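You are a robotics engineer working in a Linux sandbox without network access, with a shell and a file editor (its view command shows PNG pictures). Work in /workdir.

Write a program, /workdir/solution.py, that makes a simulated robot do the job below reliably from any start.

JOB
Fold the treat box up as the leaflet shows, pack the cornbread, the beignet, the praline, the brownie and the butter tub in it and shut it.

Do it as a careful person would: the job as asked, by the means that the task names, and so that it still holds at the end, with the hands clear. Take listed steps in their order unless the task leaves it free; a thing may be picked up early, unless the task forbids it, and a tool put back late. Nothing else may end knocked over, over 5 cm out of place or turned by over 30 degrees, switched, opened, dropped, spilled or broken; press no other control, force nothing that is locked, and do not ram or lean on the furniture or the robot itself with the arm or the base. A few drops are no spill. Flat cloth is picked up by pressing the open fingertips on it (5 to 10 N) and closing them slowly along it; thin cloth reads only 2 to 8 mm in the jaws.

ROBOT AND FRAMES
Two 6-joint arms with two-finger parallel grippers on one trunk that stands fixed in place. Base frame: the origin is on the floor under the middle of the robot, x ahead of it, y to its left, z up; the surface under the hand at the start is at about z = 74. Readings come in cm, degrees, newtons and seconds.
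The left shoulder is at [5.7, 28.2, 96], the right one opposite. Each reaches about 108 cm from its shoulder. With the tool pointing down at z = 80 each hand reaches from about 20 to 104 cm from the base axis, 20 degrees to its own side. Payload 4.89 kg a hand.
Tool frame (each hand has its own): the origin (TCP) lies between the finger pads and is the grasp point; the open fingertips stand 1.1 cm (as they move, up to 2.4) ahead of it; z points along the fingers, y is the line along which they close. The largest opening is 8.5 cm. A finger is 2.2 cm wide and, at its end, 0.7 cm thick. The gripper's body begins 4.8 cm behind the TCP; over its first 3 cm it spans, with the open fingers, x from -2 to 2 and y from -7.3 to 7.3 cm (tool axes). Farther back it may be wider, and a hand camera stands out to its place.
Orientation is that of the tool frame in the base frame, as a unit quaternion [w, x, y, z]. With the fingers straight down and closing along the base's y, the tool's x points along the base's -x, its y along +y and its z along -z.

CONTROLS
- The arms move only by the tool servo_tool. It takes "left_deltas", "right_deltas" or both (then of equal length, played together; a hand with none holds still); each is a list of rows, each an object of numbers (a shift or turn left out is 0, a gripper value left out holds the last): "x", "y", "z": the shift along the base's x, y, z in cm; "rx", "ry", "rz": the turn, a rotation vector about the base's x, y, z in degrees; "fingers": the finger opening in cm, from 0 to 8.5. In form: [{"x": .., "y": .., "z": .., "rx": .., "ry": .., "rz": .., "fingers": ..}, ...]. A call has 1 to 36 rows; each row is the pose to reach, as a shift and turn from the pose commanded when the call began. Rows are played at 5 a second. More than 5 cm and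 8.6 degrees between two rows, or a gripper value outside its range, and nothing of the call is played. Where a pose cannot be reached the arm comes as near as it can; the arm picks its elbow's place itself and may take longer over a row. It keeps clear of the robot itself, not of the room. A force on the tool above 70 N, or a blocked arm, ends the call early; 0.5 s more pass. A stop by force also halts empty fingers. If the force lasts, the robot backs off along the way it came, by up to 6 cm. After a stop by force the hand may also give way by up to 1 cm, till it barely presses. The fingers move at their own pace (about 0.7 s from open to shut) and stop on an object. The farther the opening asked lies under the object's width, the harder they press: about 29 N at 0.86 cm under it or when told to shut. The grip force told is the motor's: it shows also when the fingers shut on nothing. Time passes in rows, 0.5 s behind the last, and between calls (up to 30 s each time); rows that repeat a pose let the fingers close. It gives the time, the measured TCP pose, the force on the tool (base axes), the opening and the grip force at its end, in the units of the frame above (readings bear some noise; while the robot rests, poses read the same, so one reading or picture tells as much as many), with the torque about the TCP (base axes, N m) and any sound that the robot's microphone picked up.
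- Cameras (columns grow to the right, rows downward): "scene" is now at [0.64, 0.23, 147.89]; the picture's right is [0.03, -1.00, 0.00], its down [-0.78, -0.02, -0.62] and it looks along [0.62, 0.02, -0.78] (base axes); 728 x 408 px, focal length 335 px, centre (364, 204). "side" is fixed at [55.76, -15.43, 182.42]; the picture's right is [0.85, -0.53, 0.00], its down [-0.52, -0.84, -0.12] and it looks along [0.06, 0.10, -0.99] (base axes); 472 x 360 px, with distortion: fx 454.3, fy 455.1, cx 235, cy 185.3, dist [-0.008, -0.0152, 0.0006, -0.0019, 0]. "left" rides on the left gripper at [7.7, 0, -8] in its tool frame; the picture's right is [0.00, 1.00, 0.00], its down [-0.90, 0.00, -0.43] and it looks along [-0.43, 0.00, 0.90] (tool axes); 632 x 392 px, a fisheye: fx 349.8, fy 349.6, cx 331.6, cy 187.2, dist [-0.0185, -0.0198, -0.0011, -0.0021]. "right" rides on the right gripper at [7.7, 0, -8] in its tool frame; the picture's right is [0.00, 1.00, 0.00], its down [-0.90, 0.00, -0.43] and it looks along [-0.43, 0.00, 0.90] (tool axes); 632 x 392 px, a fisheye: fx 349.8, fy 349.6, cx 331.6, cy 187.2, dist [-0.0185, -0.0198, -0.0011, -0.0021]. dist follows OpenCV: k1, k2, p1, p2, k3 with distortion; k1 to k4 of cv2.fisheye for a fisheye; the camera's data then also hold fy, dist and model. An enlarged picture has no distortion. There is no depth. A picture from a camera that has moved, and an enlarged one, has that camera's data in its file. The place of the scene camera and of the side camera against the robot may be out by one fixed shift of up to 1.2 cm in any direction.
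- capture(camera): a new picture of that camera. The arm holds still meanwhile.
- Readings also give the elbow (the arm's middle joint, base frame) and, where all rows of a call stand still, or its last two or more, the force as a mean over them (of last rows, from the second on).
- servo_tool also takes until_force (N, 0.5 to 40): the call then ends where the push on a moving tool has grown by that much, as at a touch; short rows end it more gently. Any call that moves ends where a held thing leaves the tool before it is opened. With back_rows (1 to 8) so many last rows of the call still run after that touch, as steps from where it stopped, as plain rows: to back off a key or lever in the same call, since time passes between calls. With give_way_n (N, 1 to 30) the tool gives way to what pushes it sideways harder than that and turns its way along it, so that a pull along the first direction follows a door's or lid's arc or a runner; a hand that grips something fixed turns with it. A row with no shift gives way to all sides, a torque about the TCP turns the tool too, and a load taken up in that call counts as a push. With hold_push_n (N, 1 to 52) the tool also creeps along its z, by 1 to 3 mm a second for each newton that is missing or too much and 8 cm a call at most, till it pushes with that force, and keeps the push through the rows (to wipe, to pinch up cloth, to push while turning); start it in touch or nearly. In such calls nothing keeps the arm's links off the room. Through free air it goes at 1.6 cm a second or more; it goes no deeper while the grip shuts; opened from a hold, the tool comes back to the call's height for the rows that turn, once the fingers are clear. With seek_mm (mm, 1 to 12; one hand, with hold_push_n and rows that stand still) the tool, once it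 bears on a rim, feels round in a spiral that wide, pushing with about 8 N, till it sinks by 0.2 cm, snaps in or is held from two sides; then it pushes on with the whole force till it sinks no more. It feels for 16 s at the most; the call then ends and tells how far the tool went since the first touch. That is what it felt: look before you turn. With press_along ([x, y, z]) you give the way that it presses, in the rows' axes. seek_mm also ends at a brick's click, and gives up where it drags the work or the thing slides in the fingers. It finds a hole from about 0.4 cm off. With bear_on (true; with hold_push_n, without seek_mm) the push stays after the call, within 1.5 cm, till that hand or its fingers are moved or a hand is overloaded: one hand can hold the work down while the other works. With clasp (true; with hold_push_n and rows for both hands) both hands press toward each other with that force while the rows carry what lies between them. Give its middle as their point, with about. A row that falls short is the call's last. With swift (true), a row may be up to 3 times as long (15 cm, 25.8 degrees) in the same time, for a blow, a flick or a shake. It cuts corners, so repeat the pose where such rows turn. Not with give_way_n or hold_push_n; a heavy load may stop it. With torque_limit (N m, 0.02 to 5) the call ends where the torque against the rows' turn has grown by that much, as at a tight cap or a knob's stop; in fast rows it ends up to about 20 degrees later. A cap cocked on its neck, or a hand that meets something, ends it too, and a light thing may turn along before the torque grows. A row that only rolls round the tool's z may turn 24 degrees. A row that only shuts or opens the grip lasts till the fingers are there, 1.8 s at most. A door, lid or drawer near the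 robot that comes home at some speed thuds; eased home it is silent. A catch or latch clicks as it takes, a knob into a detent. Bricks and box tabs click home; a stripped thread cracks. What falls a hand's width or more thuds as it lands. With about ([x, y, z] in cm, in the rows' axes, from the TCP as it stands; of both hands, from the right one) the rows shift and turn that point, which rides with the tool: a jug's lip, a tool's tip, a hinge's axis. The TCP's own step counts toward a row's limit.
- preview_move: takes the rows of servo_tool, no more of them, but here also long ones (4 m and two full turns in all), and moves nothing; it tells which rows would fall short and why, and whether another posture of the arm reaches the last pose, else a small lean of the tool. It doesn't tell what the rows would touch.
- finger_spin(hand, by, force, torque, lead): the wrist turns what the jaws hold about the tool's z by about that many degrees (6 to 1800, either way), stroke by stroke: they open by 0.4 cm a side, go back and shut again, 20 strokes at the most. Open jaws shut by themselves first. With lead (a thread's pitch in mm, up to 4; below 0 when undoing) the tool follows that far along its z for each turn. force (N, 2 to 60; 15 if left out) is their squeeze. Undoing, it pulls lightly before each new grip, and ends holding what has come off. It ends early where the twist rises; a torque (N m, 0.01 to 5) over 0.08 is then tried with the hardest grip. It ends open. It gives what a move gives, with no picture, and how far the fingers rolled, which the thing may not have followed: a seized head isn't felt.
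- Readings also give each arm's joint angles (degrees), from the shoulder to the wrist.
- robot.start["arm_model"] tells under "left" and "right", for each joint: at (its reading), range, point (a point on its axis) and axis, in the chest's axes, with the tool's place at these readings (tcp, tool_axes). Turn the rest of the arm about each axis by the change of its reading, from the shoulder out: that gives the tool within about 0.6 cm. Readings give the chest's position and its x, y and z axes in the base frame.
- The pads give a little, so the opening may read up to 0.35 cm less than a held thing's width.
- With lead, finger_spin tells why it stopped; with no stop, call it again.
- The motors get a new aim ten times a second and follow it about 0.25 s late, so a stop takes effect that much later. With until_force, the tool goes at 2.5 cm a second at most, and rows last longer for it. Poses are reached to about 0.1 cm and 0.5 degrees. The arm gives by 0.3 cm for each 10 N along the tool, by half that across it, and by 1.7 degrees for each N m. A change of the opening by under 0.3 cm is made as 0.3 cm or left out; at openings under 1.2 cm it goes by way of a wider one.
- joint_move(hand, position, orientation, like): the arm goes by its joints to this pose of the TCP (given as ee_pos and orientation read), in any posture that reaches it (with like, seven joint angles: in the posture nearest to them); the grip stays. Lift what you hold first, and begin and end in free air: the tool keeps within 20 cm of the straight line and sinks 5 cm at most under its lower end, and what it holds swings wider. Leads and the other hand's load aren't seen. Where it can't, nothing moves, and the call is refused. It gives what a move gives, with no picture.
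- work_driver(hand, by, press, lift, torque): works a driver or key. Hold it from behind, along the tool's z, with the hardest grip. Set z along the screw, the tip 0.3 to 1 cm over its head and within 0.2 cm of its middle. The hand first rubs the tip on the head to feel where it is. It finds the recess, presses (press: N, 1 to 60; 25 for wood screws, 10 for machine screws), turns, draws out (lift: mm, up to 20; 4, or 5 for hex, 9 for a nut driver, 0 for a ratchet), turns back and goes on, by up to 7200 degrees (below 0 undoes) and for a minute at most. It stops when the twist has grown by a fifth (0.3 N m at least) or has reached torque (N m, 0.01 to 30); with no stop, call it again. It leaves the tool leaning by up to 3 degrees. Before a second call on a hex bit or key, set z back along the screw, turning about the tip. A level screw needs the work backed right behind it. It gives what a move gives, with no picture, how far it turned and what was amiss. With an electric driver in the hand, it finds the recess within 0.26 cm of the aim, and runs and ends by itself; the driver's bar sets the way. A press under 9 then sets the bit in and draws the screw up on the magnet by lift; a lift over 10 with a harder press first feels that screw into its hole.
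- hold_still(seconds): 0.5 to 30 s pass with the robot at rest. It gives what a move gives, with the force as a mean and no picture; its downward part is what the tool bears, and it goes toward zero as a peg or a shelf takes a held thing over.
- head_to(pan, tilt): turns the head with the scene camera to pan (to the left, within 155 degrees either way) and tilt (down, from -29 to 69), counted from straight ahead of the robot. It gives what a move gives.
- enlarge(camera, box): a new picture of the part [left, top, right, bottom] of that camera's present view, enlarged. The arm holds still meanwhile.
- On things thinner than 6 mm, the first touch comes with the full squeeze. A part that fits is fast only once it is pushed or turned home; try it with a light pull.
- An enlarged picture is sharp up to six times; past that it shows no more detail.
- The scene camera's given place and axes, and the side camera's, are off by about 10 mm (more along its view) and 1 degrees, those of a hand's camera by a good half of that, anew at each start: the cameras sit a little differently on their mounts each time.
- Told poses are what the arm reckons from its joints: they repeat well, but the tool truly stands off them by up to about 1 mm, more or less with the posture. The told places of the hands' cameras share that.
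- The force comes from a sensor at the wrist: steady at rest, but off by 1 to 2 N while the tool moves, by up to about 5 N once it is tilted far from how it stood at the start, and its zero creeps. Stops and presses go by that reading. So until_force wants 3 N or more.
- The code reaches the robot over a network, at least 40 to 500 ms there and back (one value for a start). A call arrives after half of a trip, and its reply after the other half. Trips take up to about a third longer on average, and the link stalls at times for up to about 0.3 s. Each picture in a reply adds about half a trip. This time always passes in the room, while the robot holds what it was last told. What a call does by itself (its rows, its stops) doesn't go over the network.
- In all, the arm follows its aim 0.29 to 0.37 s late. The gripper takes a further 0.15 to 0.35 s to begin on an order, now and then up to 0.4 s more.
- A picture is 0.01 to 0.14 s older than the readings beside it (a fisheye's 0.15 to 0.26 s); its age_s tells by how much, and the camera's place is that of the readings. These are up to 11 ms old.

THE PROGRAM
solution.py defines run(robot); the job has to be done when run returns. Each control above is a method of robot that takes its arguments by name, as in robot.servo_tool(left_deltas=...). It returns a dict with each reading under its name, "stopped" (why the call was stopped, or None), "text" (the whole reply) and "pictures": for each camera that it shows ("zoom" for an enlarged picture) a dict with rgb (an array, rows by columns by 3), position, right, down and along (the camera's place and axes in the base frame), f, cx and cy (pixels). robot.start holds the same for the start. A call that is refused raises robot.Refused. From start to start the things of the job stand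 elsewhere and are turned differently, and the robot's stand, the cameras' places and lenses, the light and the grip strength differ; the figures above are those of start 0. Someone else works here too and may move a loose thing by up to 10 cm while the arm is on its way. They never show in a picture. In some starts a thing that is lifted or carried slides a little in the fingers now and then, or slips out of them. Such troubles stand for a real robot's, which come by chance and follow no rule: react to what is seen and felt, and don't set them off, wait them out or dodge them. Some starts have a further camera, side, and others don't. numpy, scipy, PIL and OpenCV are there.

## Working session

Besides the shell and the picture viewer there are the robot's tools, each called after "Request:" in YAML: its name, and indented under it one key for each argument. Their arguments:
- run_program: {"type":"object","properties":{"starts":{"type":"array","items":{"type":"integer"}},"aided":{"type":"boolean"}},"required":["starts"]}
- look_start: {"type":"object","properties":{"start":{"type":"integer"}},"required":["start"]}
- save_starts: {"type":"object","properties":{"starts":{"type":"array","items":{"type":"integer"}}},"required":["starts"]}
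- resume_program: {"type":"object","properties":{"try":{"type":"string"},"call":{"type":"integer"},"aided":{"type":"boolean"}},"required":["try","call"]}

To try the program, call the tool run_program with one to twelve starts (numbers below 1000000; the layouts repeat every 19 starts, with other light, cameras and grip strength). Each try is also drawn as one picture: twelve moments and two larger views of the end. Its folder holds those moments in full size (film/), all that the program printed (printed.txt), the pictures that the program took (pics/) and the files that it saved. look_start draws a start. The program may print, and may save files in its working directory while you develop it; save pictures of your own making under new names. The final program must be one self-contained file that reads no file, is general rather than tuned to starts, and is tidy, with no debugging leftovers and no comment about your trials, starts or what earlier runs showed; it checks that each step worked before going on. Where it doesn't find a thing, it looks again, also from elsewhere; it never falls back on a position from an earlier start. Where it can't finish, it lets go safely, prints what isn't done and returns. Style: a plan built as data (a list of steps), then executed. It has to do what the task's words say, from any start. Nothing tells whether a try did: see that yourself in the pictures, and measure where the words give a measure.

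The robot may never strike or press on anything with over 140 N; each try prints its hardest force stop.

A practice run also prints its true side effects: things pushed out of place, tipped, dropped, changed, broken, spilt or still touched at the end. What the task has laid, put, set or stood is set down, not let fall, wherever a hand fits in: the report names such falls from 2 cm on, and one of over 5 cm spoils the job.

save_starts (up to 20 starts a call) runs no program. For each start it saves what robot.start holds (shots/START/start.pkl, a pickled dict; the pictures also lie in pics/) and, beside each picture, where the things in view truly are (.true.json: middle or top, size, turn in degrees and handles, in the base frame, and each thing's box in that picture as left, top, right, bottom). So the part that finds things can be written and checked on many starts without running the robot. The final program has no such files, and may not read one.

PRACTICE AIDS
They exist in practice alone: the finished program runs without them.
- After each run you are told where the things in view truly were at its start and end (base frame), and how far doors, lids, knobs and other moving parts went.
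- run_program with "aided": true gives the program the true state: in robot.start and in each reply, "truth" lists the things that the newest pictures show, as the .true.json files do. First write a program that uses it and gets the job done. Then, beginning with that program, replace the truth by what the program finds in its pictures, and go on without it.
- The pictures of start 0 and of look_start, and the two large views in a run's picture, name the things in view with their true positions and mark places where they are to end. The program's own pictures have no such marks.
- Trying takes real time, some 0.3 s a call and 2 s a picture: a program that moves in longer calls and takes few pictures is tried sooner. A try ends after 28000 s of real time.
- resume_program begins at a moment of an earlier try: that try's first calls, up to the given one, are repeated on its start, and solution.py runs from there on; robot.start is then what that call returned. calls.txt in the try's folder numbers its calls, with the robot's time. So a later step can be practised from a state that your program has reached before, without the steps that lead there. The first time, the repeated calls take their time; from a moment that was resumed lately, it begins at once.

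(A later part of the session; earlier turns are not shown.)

```bash
cd /workdir; cat src/a_model.py src/b_arms.py
```

```text
"""Folds the flat treat box as its leaflet shows, packs the five foods in it and shuts it.

Lengths are in cm and angles in degrees. The box frame has its origin on the table under the middle
of the box's base, y toward the front wall and x across, toward the side that is farther from the robot.
"""
import re
from collections import namedtuple
from copy import copy
from itertools import product

import cv2
import numpy as np
from scipy.optimize import least_squares, linear_sum_assignment
from scipy.spatial.distance import cdist
from scipy.spatial.transform import Rotation

HANDS = ("left", "right")
OTHER = {"left": "right", "right": "left"}
X, Y, Z = np.eye(3)
DOWN = np.diag([-1.0, 1.0, -1.0])
Pose = namedtuple("Pose", "p R w")


class Trouble(Exception):
    """A step did not work out."""


class NoWay(Trouble):
    """The arms cannot get there."""


# ---------------------------------------------------------------- geometry

def vec(*values):
    return np.array(values, float)


def unit(v):
    return np.asarray(v, float) / np.linalg.norm(v)


def sin(degrees):
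    return np.sin(np.radians(degrees))


def cos(degrees):
    return np.cos(np.radians(degrees))


def wrap(degrees, period=360):
    return (degrees + period / 2) % period - period / 2


def heading(v):
    return np.degrees(np.arctan2(v[1], v[0]))


def turned(rotvec):
    return cv2.Rodrigues(np.radians(np.asarray(rotvec, float)))[0]


def rotvec_of(R):
    return np.degrees(Rotation.from_matrix(R).as_rotvec())


def tool(camera, toward=0.0, lean=0.0):
    """Fingers down with the hand camera at one heading, then the wrist leant toward another."""
    return turned(lean * vec(-sin(toward), cos(toward), 0)) @ turned((camera + 180) * Z) @ DOWN


def tip_length(w):
    """How far the fingertips stand ahead of the TCP at opening w."""
    return np.sqrt(5.715 ** 2 - (w / 2 - 0.6) ** 2) - 3.26


class Frame:
    """A place and a heading on the table."""

    def __init__(self, origin, yaw):
        self.origin, self.yaw, self.R = vec(*origin), float(yaw), turned(yaw * Z)

    def out(self, points):
        return np.asarray(points, float) @ self.R.T + self.origin

    def into(self, points):
        return (np.asarray(points, float) - self.origin) @ self.R

    def tip(self, point, R, w=0.0, part=(0, 0, 0)):
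        """The TCP pose that puts the fingertips, or a part of them in tool axes, at a point of this frame."""
        R = self.R @ R
        return Pose(self.out(point) - R @ (vec(*part) + tip_length(w) * Z), R, w)


def moved(frame, change):
    """A frame shifted along its own x and y and turned."""
    return Frame(frame.out((change[0], change[1], 0)), frame.yaw + change[2])


def raised(pose, height):
    return Pose(pose.p + height * Z, pose.R, pose.w)


# ---------------------------------------------------------------- the box

CARD = 0.19
WALL = 5.42
Panel = namedtuple("Panel", "parent hinge out outline")


def both_halves(half):
    return half + [(-x, y) for x, y in reversed(half)]


def box_panels():
    """The panels of the flat blank, each with a point of its crease and the way it lies from there."""
    panels = {
        "base": Panel(None, (0, 0), (1, 0), both_halves([(8.6, -7.46), (8.6, 7.46)])),
        "front wall": Panel("base", (0, 7.46), (0, 1), both_halves([(8.65, 7.46), (8.65, 12.87)])),
        "wall top": Panel("front wall", (0, 12.87), (0, 1), both_halves([(8.4, 12.87), (8.4, 13.35)])),
        "inner wall": Panel("wall top", (0, 13.35), (0, 1), both_halves([(8.37, 13.35), (8.08, 18.57)])),
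        "back wall": Panel("base", (0, -7.46), (0, -1), both_halves([(8.6, -12.87), (8.6, -7.46)])),
        "lid": Panel("back wall", (0, -12.87), (0, -1), both_halves([(8.28, -27.07), (8.28, -12.87)])),
        "flap": Panel("lid", (0, -27.07), (0, -1), both_halves([(6.65, -31.67), (7.78, -27.07)])),
    }
    side = [(8.6, -7.23), (14.03, -7.23), (14.03, 7.23), (8.6, 7.23)]
    ear = [(8.85, 7.23), (13.87, 7.23), (13.87, 11.26), (12.88, 13.2), (8.85, 13.2)]
    wing = [(8.28, -13.3), (9.25, -13.46), (10.23, -14.1), (11.15, -15.14), (12.07, -16.55), (13.08, -18.4),
            (13.08, -24.65), (8.28, -26.5)]
    tab = [(3.1, 18.57), (6.39, 18.57), (6.39, 18.77), (3.1, 18.77)]
    for name, sx in (("far", 1), ("near", -1)):
        panels[f"{name} tab"] = Panel("inner wall", (0, 18.57), (0, 1), [(x * sx, y) for x, y in tab])
        panels[f"{name} side"] = Panel("base", (8.6 * sx, 0), (sx, 0), [(x * sx, y) for x, y in side])
        panels[f"{name} wing"] = Panel("lid", (8.28 * sx, -21.5), (sx, 0), [(x * sx, y) for x, y in wing])
        for end, sy in (("front", 1), ("back", -1)):
            panels[f"{name} {end} ear"] = Panel(f"{name} side", (8.6 * sx, 7.23 * sy), (0, sy),
                                                [(x * sx, y * sy) for x, y in ear])
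    return panels


PANELS = box_panels()


def folded(name, points, angles):
    """Where points of a flat panel are in the box frame, with the creases at these angles."""
    points = np.asarray(points, float)
    while name != "base":
        panel = PANELS[name]
        hinge = vec(*panel.hinge, CARD / 2)
        points = (points - hinge) @ turned(np.cross(vec(*panel.out, 0), Z) * angles.get(name, 0)).T + hinge
        name = panel.parent
    return points


def card_faces(angles):
    """Both faces of every panel, as convex polygons in the box frame."""
    faces = []
    for name, panel in PANELS.items():
        faces += np.split(folded(name, [(*corner, z) for z in (0, CARD) for corner in panel.outline], angles), 2)
    return faces


def along_outline(outline, spacing):
    corners = np.array(outline, float)
    return np.vstack([np.linspace(a, b, int(np.linalg.norm(b - a) / spacing) + 1, endpoint=False)
                      for a, b in zip(corners, np.roll(corners, -1, 0))])


def card_points(angles):
    """Points on the card that stands up from the table, for keeping clear of it."""
    points = [vec(0, 0, -50)[None]]
    for name, panel in PANELS.items():
        rim = along_outline(panel.outline, 1.4)
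        flat = np.vstack([rim, (rim[::2] + rim.mean(0)) / 2])
        spots = folded(name, np.c_[flat, np.full(len(flat), CARD / 2)], angles)
        points.append(spots[spots[:, 2] > 0.8])
    return np.vstack(points)


# ---------------------------------------------------------------- the foods and the room

# The widths are those at the bottom, the middle and the top. The look is warmth, greenness, lightness and mottle.
# The slot is x and y in the box and the heading along which the fingers close there.
Food = namedtuple("Food", "width height squareness widths look slot")
FOODS = {
    "cornbread": Food(4.6, 2.3, 30, (4.6, 4.6, 4.6), (1.61, 0.30, 0.47, 0.07), (3.2, -4.2, 0)),
    "beignet": Food(4.7, 2.4, 3.6, (3.9, 4.8, 3.7), (0.75, 0.08, 1.0, 0.06), (-3.2, -4.2, 0)),
    "praline": Food(4.3, 1.8, 2.9, (3.5, 4.4, 3.0), (1.35, 0.12, 0.38, 0.15), (-4.75, 1.85, 90)),
    "brownie": Food(4.2, 2.1, 30, (4.15, 4.2, 4.15), (1.06, -0.04, -0.15, 0.1), (4.75, 1.85, 90)),
    "butter tub": Food(4.5, 2.3, 2, (3.85, 4.2, 4.6), (0.63, 0.06, 1.0, 0.18), (0, 1.85, 90)),
}


def food_faces(food):
    """Level slices through a food."""
    ring = np.c_[cos(np.arange(0, 360, 15)), sin(np.arange(0, 360, 15))]
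    ring /= 2 * np.linalg.norm(ring, food.squareness, axis=1, keepdims=True)
    return [np.c_[ring * np.interp(f, (0, 0.5, 1), food.widths), np.full(len(ring), f * food.height)]
            for f in np.linspace(0, 1, 7)]


# The table's frame has x inward from its front edge and y = 0 at the middle of the leaflet that leans behind it.
TABLE_HEIGHT = 74
TABLE_TOP = [vec((0, -96, 0), (0, 23, 0), (22.4, 23, 0), (22.4, -96, 0)),
             vec((22.4, -96, 0), (22.4, -22, 0), (42, -24, 0), (42, -96, 0))]
FLOOR_AND_LEAFLET = [vec((0, -130, 0), (0, 60, 0), (-10, 60, 0), (-10, -130, 0)),
                     vec((22.4, -21.2, 0), (22.4, 21.2, 0), (39, 21.2, 26.5), (39, -21.2, 26.5))]
BOARD_HEIGHT = 0.8
BOARD = [vec(*((x, y, BOARD_HEIGHT) for x, y in both_halves([(8.5, -12), (8.5, 12)])))]


# ---------------------------------------------------------------- the arms

JOINT_LIMITS = vec((-165, -90, 12, -60, 15, -168), (165, 107, 156, 268, 165, 168))
# For each link: its number of balls, their radius, and how far its housing stands out behind its first joint.
LINKS = ((8, 5.5, 0), (4, 5.8, 2.2), (12, 4.2, 0), (5, 4.2, 2.6), (5, 4.2, 2.0), (5, 4.0, 2.2))
FINGER_BALLS, HAND_BALLS = 6, 14


def arm_joints(hand, pose):
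    """The joint angles and the points between the links at a pose, or None where it is out of reach."""
    mirror = vec(1, -1 if hand == "left" else 1, 1)
    shoulder = vec(6, -42, 96)
    along, across = mirror * pose.R[:, 2], mirror * pose.R[:, 0]
    wrist = mirror * pose.p - 24.21 * along
    away = np.hypot(*(wrist - shoulder)[:2])
    if away <= 14:
        return None
    q1 = np.radians(heading(wrist - shoulder)) - np.arcsin(13.4 / away)
    ahead, aside = vec(np.cos(q1), np.sin(q1), 0), vec(-np.sin(q1), np.cos(q1), 0)
    roll = np.arcsin(np.clip(-along @ aside, -0.999, 0.999))
    up = -(along + np.sin(roll) * aside)
    pitch = np.arctan2(up @ ahead, up[2])
    link = np.cos(pitch) * ahead - np.sin(pitch) * Z
    bend = wrist - 10 * link
    far, high = (bend - shoulder) @ ahead, (bend - shoulder)[2]
    fold = (far ** 2 + high ** 2 - 42.5 ** 2 - 39.2 ** 2) / (2 * 42.5 * 39.2)
    if abs(fold) > 1:
        return None
    q3 = np.arccos(fold)
    q2 = np.arctan2(far, high) - np.arctan2(39.2 * np.sin(q3), 42.5 + 39.2 * fold)
    q6 = np.arctan2(link @ np.cross(along, across), -link @ across)
    elbow = shoulder + 0.7 * aside + 42.5 * (np.sin(q2) * ahead + np.cos(q2) * Z)
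    points = np.array([shoulder + 13.8 * aside, elbow + 13.1 * aside, elbow, bend - 12.7 * aside, bend, wrist,
                       wrist + 13 * along])
    return np.degrees([q1, q2, q3, q2 + q3 - pitch, roll + np.pi / 2, q6]), points * mirror


def arm_balls(hand, pose):
    """Balls (x, y, z, radius) that cover an arm, its fingers first, or None where it cannot take the pose."""
    found = arm_joints(hand, pose)
    if found is None or (found[0] < JOINT_LIMITS[0]).any() or (found[0] > JOINT_LIMITS[1]).any():
        return None
    half, tip = pose.w / 2, tip_length(pose.w)
    balls = [(0, s * (half + 0.45), tip - h, 1.1) for h in (1.1, 2.4, 3.7) for s in (1, -1)]
    balls += [(0, s * (half + 1.4), tip - 5.6, 1.9) for s in (1, -1)]
    balls += [(0, s * (4.5 + 0.2 * half), -6.4, 1.9) for s in (1, -1)]
    balls += [(0, 0, -7.6, 3.0), (-3.4, 0, -10.5, 2.7), (5, 0, -10.8, 2.0), (8.2, 0, -10.3, 2.6)]
    balls = np.array(balls, float)
    balls[:, :3] = balls[:, :3] @ pose.R.T + pose.p
    links = [np.c_[np.linspace(a - behind * unit(b - a), b, n), np.full(n, radius)]
             for a, b, (n, radius, behind) in zip(found[1], found[1][1:], LINKS)]
    return np.vstack([balls] + links)


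def gap(a, b):
    """The room between two sets of balls; the second may be bare points."""
    return (cdist(a[:, :3], b[:, :3]) - a[:, 3:] - (b[:, 3] if b.shape[1] > 3 else 0)).min()


def between(hand, a, b, step, turn):
    """Poses from a to b in even rows; the hand spins the way that its last joint allows."""
    def tilt_and_spin(pose):
        axis = np.cross(Z, -pose.R[:, 2])
        tilt = axis * np.degrees(np.arccos(np.clip(-pose.R[2, 2], -1, 1))) / max(np.linalg.norm(axis), 1e-9)
        spin = heading(-(turned(-tilt) @ pose.R)[:, 0])
        found = arm_joints(hand, pose)
        if found is not None:
            joints = (found[0][0] - found[0][5]) * (-1 if hand == "left" else 1)
            spin = joints + wrap(spin - joints)
        return tilt + spin * Z

    first, last = tilt_and_spin(a), tilt_and_spin(b)
    count = max(1, int(np.ceil(max(np.linalg.norm(b.p - a.p) / step, np.linalg.norm(last - first) / turn) - 1e-6)))

    def at(f):
        now = first + f * (last - first)
        return Pose(a.p + f * (b.p - a.p), turned(now * (1, 1, 0)) @ turned(now * Z) @ DOWN, a.w + f * (b.w - a.w))
    return at, count


def rows_through(paths, step=4.5, turn=7.8):
    """Rows that lead each hand through its poses, the hands keeping pace with each other."""
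    rows = {hand: [] for hand in paths}
    for i in range(1, max(map(len, paths.values()))):
        legs = {hand: between(hand, path[min(i - 1, len(path) - 1)], path[min(i, len(path) - 1)], step, turn)
                for hand, path in paths.items()}
        count = max(n for _, n in legs.values())
        for hand, (at, _) in legs.items():
            rows[hand] += [at(k / count) for k in range(1, count + 1)]
    return rows


def nearest_on(poses, point):
    """The pose on the line through these poses that is nearest to a point."""
    found = []
    for a, b in zip(poses, poses[1:]):
        leg = b.p - a.p
        found.append(b._replace(p=a.p + leg * np.clip((point - a.p) @ leg / max(leg @ leg, 1e-9), 0, 1)))
    return min(found, key=lambda pose: np.linalg.norm(pose.p - point))


class Room:
    """The fixed things. The table's frame has x inward from its front edge and y = 0 at the leaflet's middle."""

    def __init__(self, table):
        self.table = table

    def clearance(self, balls):
        """How far an arm is from the room and from the robot's own stand and shoulder."""
        if balls is None:
            return -20.0
        depth, along, height = self.table.into(balls[:, :3]).T
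        radius = balls[:, 3]

        def outside(*beyond):
            beyond = np.array(beyond)
            return np.linalg.norm(np.maximum(beyond, 0), axis=0) + np.minimum(beyond.max(0), 0) - radius

        slope = ((22.4 - depth) * 26.5 + height * 16.6) / np.hypot(26.5, 16.6)
        gaps = [outside(39.0 - depth, height - 14.4), outside(45 - depth, -22 - along), outside(53 - depth),
                outside(slope, height - 26.7, np.abs(along) - 21.2),
                outside(depth - 21, np.abs(along + 7) - 12.5, height - 3.4)[FINGER_BALLS:],
                outside(height)[FINGER_BALLS:], outside(balls[:, 0] - 15, balls[:, 2] - 82)]
        return min(*(g.min() for g in gaps), gap(balls[:HAND_BALLS], balls[HAND_BALLS:HAND_BALLS + 3]) - 3.5)


class Arms:
    """Moves the two arms and keeps track of what they were told."""

    def __init__(self, robot):
        self.robot, self.reply = robot, robot.start
        self.told = {hand: self.pose(hand) for hand in HANDS}
        self.carrying, self.clicks = False, 0

    def take_in(self, reply):
        self.reply = reply
        self.clicks += sum(line.count("click") for line in reply["text"].splitlines() if "heard" in line)

    def pose(self, hand):
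        w, x, y, z = self.reply[hand + "_orientation"]
        return Pose(vec(*self.reply[hand + "_ee_pos"]), Rotation.from_quat([x, y, z, w]).as_matrix(),
                    float(np.clip(self.reply[hand + "_grip_width"], 0, 8.5)))

    def force(self, hand):
        return vec(*self.reply.get(hand + "_mean force", self.reply[hand + "_wrist_force"]))

    def fingertip(self, hand, part=(0, 0, 0)):
        pose = self.pose(hand)
        return pose.p + pose.R @ (vec(*part) + tip_length(pose.w) * Z)

    def take_as_told(self, hand):
        """After pressing, the pose that was told is not known exactly; in free air it is where the hand is."""
        self.told[hand] = self.pose(hand)._replace(w=self.told[hand].w)

    def play(self, rows, **asked):
        """Plays rows of poses and tells whether a touch that was asked for ended them."""
        for first in range(0, max(map(len, rows.values())), 36):
            options = dict(asked)
            chunk = {hand: poses[first:first + 36] for hand, poses in rows.items()}
            for hand, poses in chunk.items():
                told = self.told[hand]
                options[hand + "_deltas"] = [
                    dict(zip(("x", "y", "z", "rx", "ry", "rz", "fingers"),
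                             map(float, np.r_[pose.p - told.p, rotvec_of(pose.R @ told.R.T), np.clip(pose.w, 0, 8.5)])))
                    for pose in poses]
            self.take_in(self.robot.servo_tool(**options))
            text, stopped = self.reply["text"], self.reply["stopped"]
            fell_short = "out of reach" in text
            touched = bool(stopped) and "as much as was asked" in text
            for hand, poses in chunk.items():
                if touched:
                    self.told[hand] = nearest_on([self.told[hand]] + poses, self.pose(hand).p)
                elif stopped or fell_short or "hold_push_n" in options:
                    self.told[hand] = self.pose(hand)._replace(w=poses[-1].w)
                else:
                    self.told[hand] = poses[-1]
            if touched:
                return True
            if stopped and "left the tool" in stopped and not self.carrying:
                row = int(re.search(r"row (\d+)", stopped).group(1))
                return self.play({hand: poses[min(first + row, len(poses)) - 1:] for hand, poses in rows.items()}, **asked)
            if stopped or fell_short:
                raise Trouble(f"a move ended early ({stopped or 'out of reach'})")
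        return False

    def move(self, hand, poses, step=4.5, turn=7.8, dwell=0, **options):
        rows = rows_through({hand: [self.told[hand]] + list(poses)}, step, turn)[hand]
        return self.play({hand: rows + rows[-1:] * dwell}, **options)

    def wait(self, seconds):
        self.take_in(self.robot.hold_still(seconds=seconds))
        return self.reply
```

```bash
cd /workdir; cat src/c_vision.py src/d_job.py
```

```text
# ---------------------------------------------------------------- seeing

COLOUR_AXES = vec((1, 0, -1), (-0.5, 1, -0.5), (1 / 3, 1 / 3, 1 / 3)).T.astype(np.float32)
LOOK_SPREAD = vec(0.15, 0.06, 0.25, 0.07)


def grown(mask, pixels):
    """A mask widened by so many pixels, or narrowed if they are below 0."""
    disc = cv2.getStructuringElement(cv2.MORPH_ELLIPSE, (2 * abs(pixels) + 1,) * 2)
    return (cv2.dilate if pixels > 0 else cv2.erode)(mask.astype(np.uint8), disc) > 0


class Camera:
    """What is learnt about a camera: its shift and turn on its mount, and the colour that it gives the table."""

    def __init__(self, shift_doubt, turn_doubt):
        self.doubt = np.repeat([shift_doubt, turn_doubt], 3)
        self.mount = np.zeros(6)
        self.table_colour = None


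class Picture:
    """A picture whose colours are told as warmth, greenness and lightness beyond those of the blue table."""

    def __init__(self, data, camera):
        self.data, self.camera = data, camera
        self.focal, self.centre = vec(data["f"], data.get("fy", data["f"])), vec(data["cx"], data["cy"])
        colour = np.log(cv2.GaussianBlur(data["rgb"].astype(np.float32), (0, 0), 0.8) + 4) @ COLOUR_AXES
        if camera.table_colour is None:
            blueness = cv2.blur(-colour[..., 0] - 3 * colour[..., 1], (9, 9))
            camera.table_colour = np.median(colour[blueness > np.percentile(blueness, 97) - 0.15], axis=0)
        self.colour = colour - camera.table_colour
        warm, green = self.colour[..., 0], self.colour[..., 1]
        self.warm = warm > 0.5
        self.blue = (warm < 0.3) & (green < 0.14)
        self.teal = (warm < 0.35) & (green > 0.18)
        self.solid = (warm > 0.35) & (self.colour[..., 2] > -0.9)
        self.card = (warm > 0.76) & (warm < 1.25) & (green > 0.02) & (green < 0.22)

    def place(self, mount=None):
        """Where the camera truly was, and its axes."""
        mount = self.camera.mount if mount is None else mount
        axes = np.column_stack([self.data[name] for name in ("right", "down", "along")])
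        return self.data["position"] + axes @ mount[:3], axes @ turned(mount[3:])

    def stretch(self, angle):
        """How far from the centre the lens puts a ray, in focal lengths for each radian that it is off the axis."""
        if self.data.get("model") == "fisheye":
            return np.polyval([*self.data["dist"][::-1], 1], angle ** 2)
        return np.tan(angle) / angle

    def sample(self, values, points):
        """The values of a map over the picture at a grid of points in the room; 0 where these are out of view."""
        eye, axes = self.place()
        local = (points - eye) @ axes
        aside = np.linalg.norm(local[..., :2], axis=-1, keepdims=True) + 1e-9
        angle = np.minimum(np.arctan2(aside, local[..., 2:]), 1.2)
        pixels = self.centre + self.focal * local[..., :2] / aside * angle * self.stretch(angle)
        return cv2.remap(values.astype(np.float32), pixels.astype(np.float32), None, cv2.INTER_LINEAR)

    def rays(self, mask, most):
        """Directions, in the camera's axes, of the pixels of a mask."""
        pixels = np.argwhere(mask)[:, ::-1]
        offsets = (pixels[::len(pixels) // most + 1] - self.centre) / self.focal
        aside = np.linalg.norm(offsets, axis=1, keepdims=True) + 1e-9
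        angle = np.arctan(aside)
        for _ in range(12):
            angle = (angle + aside / self.stretch(angle)) / 2
        return np.c_[offsets / aside * np.sin(angle), np.cos(angle)]

    def border(self, region, inside, outside, most=600):
        """Rays to the border of a region where it has the one colour just inside and the other just outside."""
        solid = grown(grown(inside, -1), 4) & grown(grown(outside, -2), 6)
        return self.rays(region & ~grown(region, -1) & solid, most)

    def on_level(self, rays, height):
        """The points where rays meet a level plane."""
        eye, axes = self.place()
        ways = rays @ axes.T
        return eye + ways * (height - eye[2]) / np.minimum(ways[:, 2:], -0.01)

    def misfit(self, rays, frame, faces, mount=None):
        """How far each ray passes outside the joint outline of convex polygons; below 0 it passes inside."""
        eye, axes = self.place(mount)
        eye, counts = frame.into(eye), [len(face) for face in faces]
        spokes = np.vstack(faces) - eye
        firsts = np.cumsum([0] + counts[:-1])
        following = np.arange(1, len(spokes) + 1)
        following[firsts + counts - 1] = firsts
        normals = np.cross(spokes, spokes[following])
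        inward = np.sum(normals * np.repeat(np.add.reduceat(spokes, firsts), counts, axis=0), axis=1)
        normals /= (np.linalg.norm(normals, axis=1) * np.where(inward > 0, -1, 1))[:, None]
        beyond = np.maximum.reduceat(normals @ (rays @ axes.T @ frame.R).T, firsts)
        return beyond.min(0) * np.linalg.norm(spokes.mean(0))


def grid(frame, reach, cell):
    """A square grid of points round a frame's origin: its columns go along x, its rows along y."""
    steps = np.arange(-round(reach / cell), round(reach / cell) + 1) * cell
    return frame.out(np.stack(np.meshgrid(steps, steps, [0]), -1)[:, :, 0])


def search(picture, votes, faces, around, reach, turns, cell=0.5, ring=2.0, allowed=None):
    """The frame near another in which the polygons cover most votes for them and are ringed by most against."""
    eye = around.into(picture.place()[0])

    def shadow(face, turn):
        rays = face @ turned(turn * Z).T - eye
        return (eye - rays * eye[2] / rays[:, 2:])[:, :2]

    half = int((max(np.abs(shadow(face, turn)).max() for face in faces for turn in turns) + ring) / cell) + 1
    points = grid(around, reach + half * cell, cell)
    seen = picture.sample(votes, points)
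    if allowed is not None:
        seen *= allowed(points)
    found = []
    for turn in turns:
        shape = np.zeros((2 * half + 1,) * 2, np.uint8)
        for face in faces:
            cv2.fillConvexPoly(shape, np.round(shadow(face, turn) / cell + half).astype(np.int32), 1)
        scores = cv2.matchTemplate(seen, np.float32(2.0 * shape - grown(shape, round(ring / cell))), cv2.TM_CCORR)
        _, score, _, (column, row) = cv2.minMaxLoc(scores)
        found.append((score * cell ** 2, turn, row + half, column + half))
    score, turn, row, column = max(found)
    return Frame(points[row, column], around.yaw + turn), score


def settle(misfit, start, spread, scales=(0.6, 0.2, 0.07)):
    """The values, within about their spread of the start, that leave the least misfit; stray points count little."""
    change = np.zeros(len(start))
    for scale in scales:
        change = least_squares(lambda c: np.r_[misfit(start + c * spread), 0.1 * c], change, loss="cauchy",
                               f_scale=scale, ftol=1e-3, max_nfev=15).x
    return start + change * spread


def refine(picture, rays, faces, frame, scales=(0.6, 0.2, 0.07)):
    """The frame near this one in which the outline of the polygons meets the rays best."""
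    rays = rays[np.abs(picture.misfit(rays, frame, faces)) < 4 * scales[0]]
    return moved(frame, settle(lambda change: picture.misfit(rays, moved(frame, change), faces),
                               np.zeros(3), vec(1, 1, 5), scales))


def find_table(picture):
    table, score = search(picture, picture.blue | picture.teal, TABLE_TOP, Frame((35, 15, TABLE_HEIGHT), 0), 45,
                          range(-60, 61, 3), cell=1, ring=5)
    if score < 1000:
        raise Trouble("the table is not in view")
    warmth = picture.colour[..., 0]
    rays = picture.border(warmth > 0.3, warmth > 0.35, picture.blue)
    table = refine(picture, rays, FLOOR_AND_LEAFLET, table, (1.0, 0.4))
    table = min((moved(table, (0, along, 0)) for along in range(-20, 21)),
                key=lambda frame: np.minimum(np.abs(picture.misfit(rays, frame, FLOOR_AND_LEAFLET)), 1.5).sum())
    return refine(picture, rays, FLOOR_AND_LEAFLET, table, (0.6, 0.4))


def find_board(picture, table):
    board, score = search(picture, picture.teal * 1.0 - picture.blue, BOARD, moved(table, (12, 0, 0)), 25,
                          range(-90, 90, 4), cell=0.8)
    if score < 100:
        raise Trouble("the cutting board is not in view")
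    return refine(picture, picture.border(picture.colour[..., 1] > 0.16, picture.teal, picture.blue), BOARD, board)


def find_box(picture, table, angles):
    """Roughly where the box lies on the table, with its creases at these angles."""
    faces = card_faces(angles)
    box, score = search(picture, picture.card * 1.0 - picture.blue, faces, moved(table, (20, -40, 0)), 30,
                        range(-180, 180, 4), cell=0.8, allowed=lambda points: np.abs(table.into(points)[..., 0] - 21) < 21)
    if score < 150:
        raise Trouble("the box is not in view")
    return refine(picture, picture.border(picture.warm, picture.card, picture.blue), faces, box)


class Outline:
    """The card's border against the table in some pictures, near where the box is thought to be."""

    def __init__(self, pictures, table, box, angles):
        self.views = []
        for picture in pictures:
            rays = picture.border(picture.warm, picture.card, picture.blue)
            on_table = np.abs(table.into(picture.on_level(rays, TABLE_HEIGHT))[:, 0] - 20) < 18.8
            self.views.append((picture, rays[on_table & (picture.misfit(rays, box, card_faces(angles)) < 7)]))

    def misfit(self, box, angles, mounts=None):
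        faces = card_faces(angles)
        return np.concatenate([picture.misfit(rays, box, faces, mounts and mounts[picture.camera])
                               for picture, rays in self.views])

    def match(self, box, angles, within=0.25):
        """The share of the border that such a box explains."""
        misfit = np.abs(self.misfit(box, angles))
        return np.sum(misfit < within) / max(np.sum(misfit < 4), 60)

    def calibrate(self, box):
        """Fits the flat blank and, with it, how each camera sits on its mount."""
        cameras = list({picture.camera: None for picture, _ in self.views})

        def mounts(values):
            return dict(zip(cameras, values[3:].reshape(-1, 6)))

        values = settle(lambda values: self.misfit(moved(box, values), {}, mounts(values)), np.zeros(3 + 6 * len(cameras)),
                        np.concatenate([(1, 1, 2)] + [camera.doubt for camera in cameras]), (1.0, 0.3, 0.07))
        for camera, mount in mounts(values).items():
            camera.mount = mount
        return moved(box, values)

    def fit(self, box, angles, unsure):
        """The box's place and angles. An unsure crease is tried at all angles; where none shows, it is as thought."""
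        def place(scales):
            return moved(box, settle(lambda change: self.misfit(moved(box, change), angles), np.zeros(3), vec(1, 1, 3), scales))

        def cost(name, angle):
            return np.minimum(np.abs(self.misfit(box, {**angles, name: angle})), 0.6).sum() + 0.12 * abs(angle - angles[name])

        angles = {**dict.fromkeys(unsure, 0), **angles}
        box = place((1.0, 0.3))
        for name in unsure:
            angles[name] = min([angles[name], *range(-36 if "ear" in name else 0, 130, 4)], key=lambda angle: cost(name, angle))
        values = settle(lambda values: self.misfit(moved(box, values), dict(zip(angles, values[3:]))),
                        vec(0, 0, 0, *angles.values()), vec(1, 1, 3, *[0.5] * len(angles)), (0.3, 0.08))
        return moved(box, values), dict(zip(angles, values[3:]))


def fit_food(picture, food, around, reach):
    """Where a food lies near a place, and the share of its outline that is seen there."""
    faces = food_faces(food)
    unlike = np.linalg.norm((picture.colour - food.look[:3]) / (0.45, 0.14, 0.9), axis=-1)
    votes = picture.solid * np.exp(-unlike ** 2 / 2) - 0.6 * (picture.teal | picture.blue)
    place, _ = search(picture, votes, faces, around, reach, range(-45, 45, 9), cell=0.2, ring=0.8)
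    rays = picture.border(picture.colour[..., 0] > 0.35, picture.solid, picture.teal | picture.blue, 3000)
    place = refine(picture, rays, faces, place, (0.2, 0.07))
    seen = place.into(picture.on_level(rays[np.abs(picture.misfit(rays, place, faces)) < 0.25], place.origin[2] + 1))
    return place, len({heading(point) // 10 for point in seen}) / 36


def find_foods(picture, names, around, allowed):
    """Where on the table these foods lie: lumps of their size are told apart by their looks."""
    cell = 0.3
    points = grid(Frame(around.out(1.8 * Z), around.yaw), 30, cell)
    apart = np.linalg.norm(grid(Frame((0, 0, 0), 0), 3.9, cell), axis=-1)
    seen = picture.sample(picture.solid * 1.0 - (picture.teal | picture.blue), points)
    scores = cv2.filter2D(seen, -1, (1.0 * (apart < 2.2) - (np.abs(apart - 3.3) < 0.4)) * cell ** 2) * allowed(points)
    lumps, looks, doubts = [], [], []
    while scores.max() > 16 and len(lumps) < 10:
        lumps.append(points[np.unravel_index(scores.argmax(), scores.shape)])
        doubts.append([max(0, 28 - scores.max()) / 5])
        scores[np.linalg.norm(points - lumps[-1], axis=-1) < 3.6] = 0
        colours = picture.sample(picture.colour, grid(Frame(lumps[-1], 0), 1.2, 0.1)).reshape(-1, 3)
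        looks.append(np.r_[np.median(colours, axis=0), np.ptp(np.percentile(colours[:, 2], (10, 90))) / 2])
    if not lumps:
        return {}
    unlike = np.hypot(cdist(looks / LOOK_SPREAD, [FOODS[name].look for name in names] / LOOK_SPREAD), doubts)
    return {names[j]: lumps[i] for i, j in zip(*linear_sum_assignment(unlike ** 2)) if unlike[i, j] < 3.5}


# ---------------------------------------------------------------- choosing and reaching poses

# A way for a hand to do its part: `at` gives its poses, `poses` are samples of them, the first one in free air.
Way = namedtuple("Way", "at poses handicap")
Stance = namedtuple("Stance", "room hand work hold")
ENOUGH = 2.0


def parked(hand):
    side = 1 if hand == "left" else -1
    return [Pose(vec(x, y * side, 108), DOWN, 8.5) for x, y in ((42, 34), (42, 48), (36, 60), (28, 40), (48, 20))]


def views(hand, point, turn=0, distances=(31, 25), slants=(0, 15, 30, 42)):
    """Poses from which a hand's camera looks at a point, the best first."""
    shoulder = heading(vec(6, 42 if hand == "left" else -42, 0) - point)
    poses = []
    for aside, slant, distance in product((0, 30, -30, 60, -60), slants, distances):
        camera = shoulder + turn + aside
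        R = tool(camera, camera, slant - 15)
        eye = point + distance * vec(sin(slant) * cos(camera), sin(slant) * sin(camera), cos(slant))
        poses.append(Pose(eye - R @ vec(7.7, 0, -8), R, 8.5))
    return poses


class Job:
    """The robot at work, with what it knows of the room, the box and the foods."""

    def __init__(self, robot):
        self.robot, self.arms = robot, Arms(robot)
        self.cameras = {"scene": Camera(1.5, 1), "left": Camera(0.6, 0.6), "right": Camera(0.6, 0.6)}
        self.room = self.board = self.box = self.holder = None
        self.angles, self.foods, self.packed = {}, {}, []

    def card(self, *shapes):
        """Points on the standing card as it is, and as it is with some creases at other angles."""
        return self.box.out(np.vstack([card_points({**self.angles, **shape}) for shape in shapes or [{}]]))

    def room_for(self, hand, poses):
        """The room that an arm has through some poses, and the balls that it fills."""
        balls = [arm_balls(hand, pose) for pose in poses]
        room = min(map(self.room.clearance, balls))
        if room < -10 or np.ptp([arm_joints(hand, pose)[0][5] for pose in poses]) > 250:
            return -20.0, None
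        return room, np.vstack(balls)

    def best_stance(self, works, holds, card):
        """The working hand and the ways of both hands that leave the most room."""
        best, best_score = Stance(-20.0, None, None, None), -20.0
        for hand in HANDS:
            holders = []
            for hold in holds:
                room, balls = self.room_for(OTHER[hand], hold.poses)
                if balls is not None:
                    room = min(room, gap(arm_balls(OTHER[hand], hold.poses[1])[:HAND_BALLS], card) + 1.2, ENOUGH)
                    holders.append((room, hold, balls))
            holders.sort(key=lambda holder: holder[1].handicap - holder[0])
            for work in works:
                room, balls = self.room_for(hand, work.poses)
                for hold_room, hold, hold_balls in holders:
                    handicap = work.handicap + hold.handicap
                    if min(room, hold_room) - handicap > best_score:
                        least = min(room, hold_room, gap(balls, hold_balls))
                        if least - handicap > best_score:
                            best, best_score = Stance(least, hand, work, hold), least - handicap
        return best

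    def clear_pose(self, hand, poses, others):
        """The first of the poses that is well clear of all, also of the other hand at some poses; else the clearest."""
        card = self.card()
        other = [arm_balls(OTHER[hand], pose) for pose in others]

        def room(pose):
            balls = arm_balls(hand, pose)
            if balls is None:
                return -20.0
            return min(3.5, self.room.clearance(balls), gap(balls, card), *(gap(balls, b) for b in other if b is not None))
        return max(poses, key=room)

    def route_room(self, rows, card, needed=-10.0):
        """The least room along rows of poses, a hand with none staying where it is."""
        balls = {hand: arm_balls(hand, self.arms.told[hand]) for hand in HANDS}
        least = np.inf
        for poses in zip(*rows.values()):
            for hand, pose in zip(rows, poses):
                balls[hand] = arm_balls(hand, pose)
                least = min(least, self.room.clearance(balls[hand]))
                if least < needed:
                    return least
                least = min(least, gap(balls[hand][:HAND_BALLS], card))
            if all(b is not None for b in balls.values()):
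                least = min(least, gap(*balls.values()))
        return least

    def travel(self, **goals):
        """Takes one or both hands to poses in free air by a way that is clear."""
        starts, card = self.arms.told, self.card()

        def ways(hand):
            a, b = starts[hand], goals[hand]
            outward = vec(0, 12 if hand == "left" else -12, 0)
            yield [a, b, b, b]
            for lift, shift in ((5, 0), (5, 1), (14, 0), (14, 1), (24, 0), (24, 1.7)):
                top = min(max(a.p[2], b.p[2]) + lift, 118)
                yield [a, *(end._replace(p=vec(*end.p[:2], top) + shift * outward) for end in (a, b)), b]
            yield [a, raised(a, 6), parked(hand)[0]._replace(w=a.w), raised(b, 6), b]

        def schedules(paths):
            yield paths
            for first in HANDS if len(paths) == 2 else ():
                early, late = paths[first], paths[OTHER[first]]
                yield {first: early[:-1] + early[-2:-1] * (len(late) - 2) + early[-1:],
                       OTHER[first]: late[:1] * (len(early) - 2) + late}

        def length(paths):
            return sum(np.linalg.norm(b.p - a.p) * (1 + 0.1 * len(path)) for path in paths.values() for a, b in zip(path, path[1:]))

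        at_ends = min(self.route_room({hand: [poses[hand]] for hand in goals}, card) for poses in (starts, goals))
        needed = np.clip(at_ends - 0.3, -1.5, 1.0)
        choices = [dict(zip(goals, paths)) for paths in product(*map(ways, goals))]
        for paths in sorted((paths for choice in choices for paths in schedules(choice)), key=length):
            rows = rows_through(paths)
            if self.route_room(rows, card, needed) >= needed:
                return self.arms.play(rows)
        raise NoWay("no clear way for the arms")

    def travel_alone(self, hand, poses):
        """Takes a hand to the first of some poses, and the other hand out of the way of all of them."""
        other = OTHER[hand]
        self.travel(**{hand: poses[0], other: self.clear_pose(other, parked(other), poses)})

    def touch_down(self, hand, pose):
        """Lowers a hand till it touches the card, which is due at this pose."""
        if self.arms.move(hand, [raised(pose, 1)], step=0.5, dwell=1, until_force=5):
            raise Trouble("something stands in the hand's way")
        if not self.arms.move(hand, [raised(pose, -0.7)], step=0.3, until_force=4):
            raise Trouble("the hand found nothing to press on")

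    def hold_down(self, hand, pose, force=20):
        self.holder = hand
        self.touch_down(hand, pose)
        self.arms.move(hand, [self.arms.told[hand]], dwell=3, hold_push_n=force, press_along=[0, 0, -1], bear_on=True)

    def let_go(self):
        """Lifts the holding hand off the card."""
        hand, self.holder = self.holder, None
        if hand:
            self.arms.move(hand, [raised(self.arms.told[hand], up) for up in (2, 7.5)], dwell=1)
            self.arms.take_as_told(hand)

    def back_off(self):
        """Opens any grip and lifts the hands clear, the holding one last."""
        for hand in sorted(HANDS, key=lambda hand: hand == self.holder):
            pose = self.arms.pose(hand)
            if pose.p[2] < TABLE_HEIGHT + 20:
                if pose.w > 0.15 and self.arms.reply[hand + "_finger_force"] > 1:
                    pose = pose._replace(w=pose.w + 1.5)
                    self.arms.move(hand, [pose], dwell=3)
                self.arms.move(hand, [raised(pose, 2), raised(pose, 9)], step=2, dwell=1)
                self.arms.take_as_told(hand)
        self.holder = None

    # ------------------------------------------------------------ looking

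    def picture(self, camera):
        return Picture(self.robot.capture(camera=camera)["pictures"][camera], self.cameras[camera])

    def look(self, **choices):
        """Pictures of the named hands, each from the first of its poses that is clear; another hand is parked."""
        goals = {}
        for hand in [*choices, *(hand for hand in HANDS if hand not in choices)]:
            goals[hand] = self.clear_pose(hand, choices.get(hand, []) + parked(hand), list(goals.values()))
        self.travel(**goals)
        self.arms.wait(0.5)
        return [self.picture(hand) for hand in choices]

    def inspect(self, unsure=()):
        """Looks at the box with both hands for its place and angles. If it is gone, the head camera looks for it."""
        self.let_go()
        for lost in (False, True):
            if lost:
                self.look()
                self.box = find_box(self.picture("scene"), self.room.table, self.angles)
            pictures = self.look(left=views("left", self.box.out((0, 10, 0))), right=views("right", self.box.out((0, -14, 0))))
            outline = Outline(pictures, self.room.table, self.box, self.angles)
            box, angles = outline.fit(self.box, self.angles, list(self.angles) + list(unsure) if lost else unsure)
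            if outline.match(box, angles) > 0.6:
                self.box, self.angles = box, angles
                return
        raise Trouble("the box is not seen clearly")

    def confirm_box(self):
        """Makes sure that the box has not been moved while the hands came."""
        outline = Outline([self.picture(hand) for hand in HANDS], self.room.table, self.box, self.angles)
        if outline.match(self.box, self.angles, 0.6) < 0.5 and np.sum(np.abs(outline.misfit(self.box, self.angles)) < 4) > 60:
            raise Trouble("the box has moved")
```

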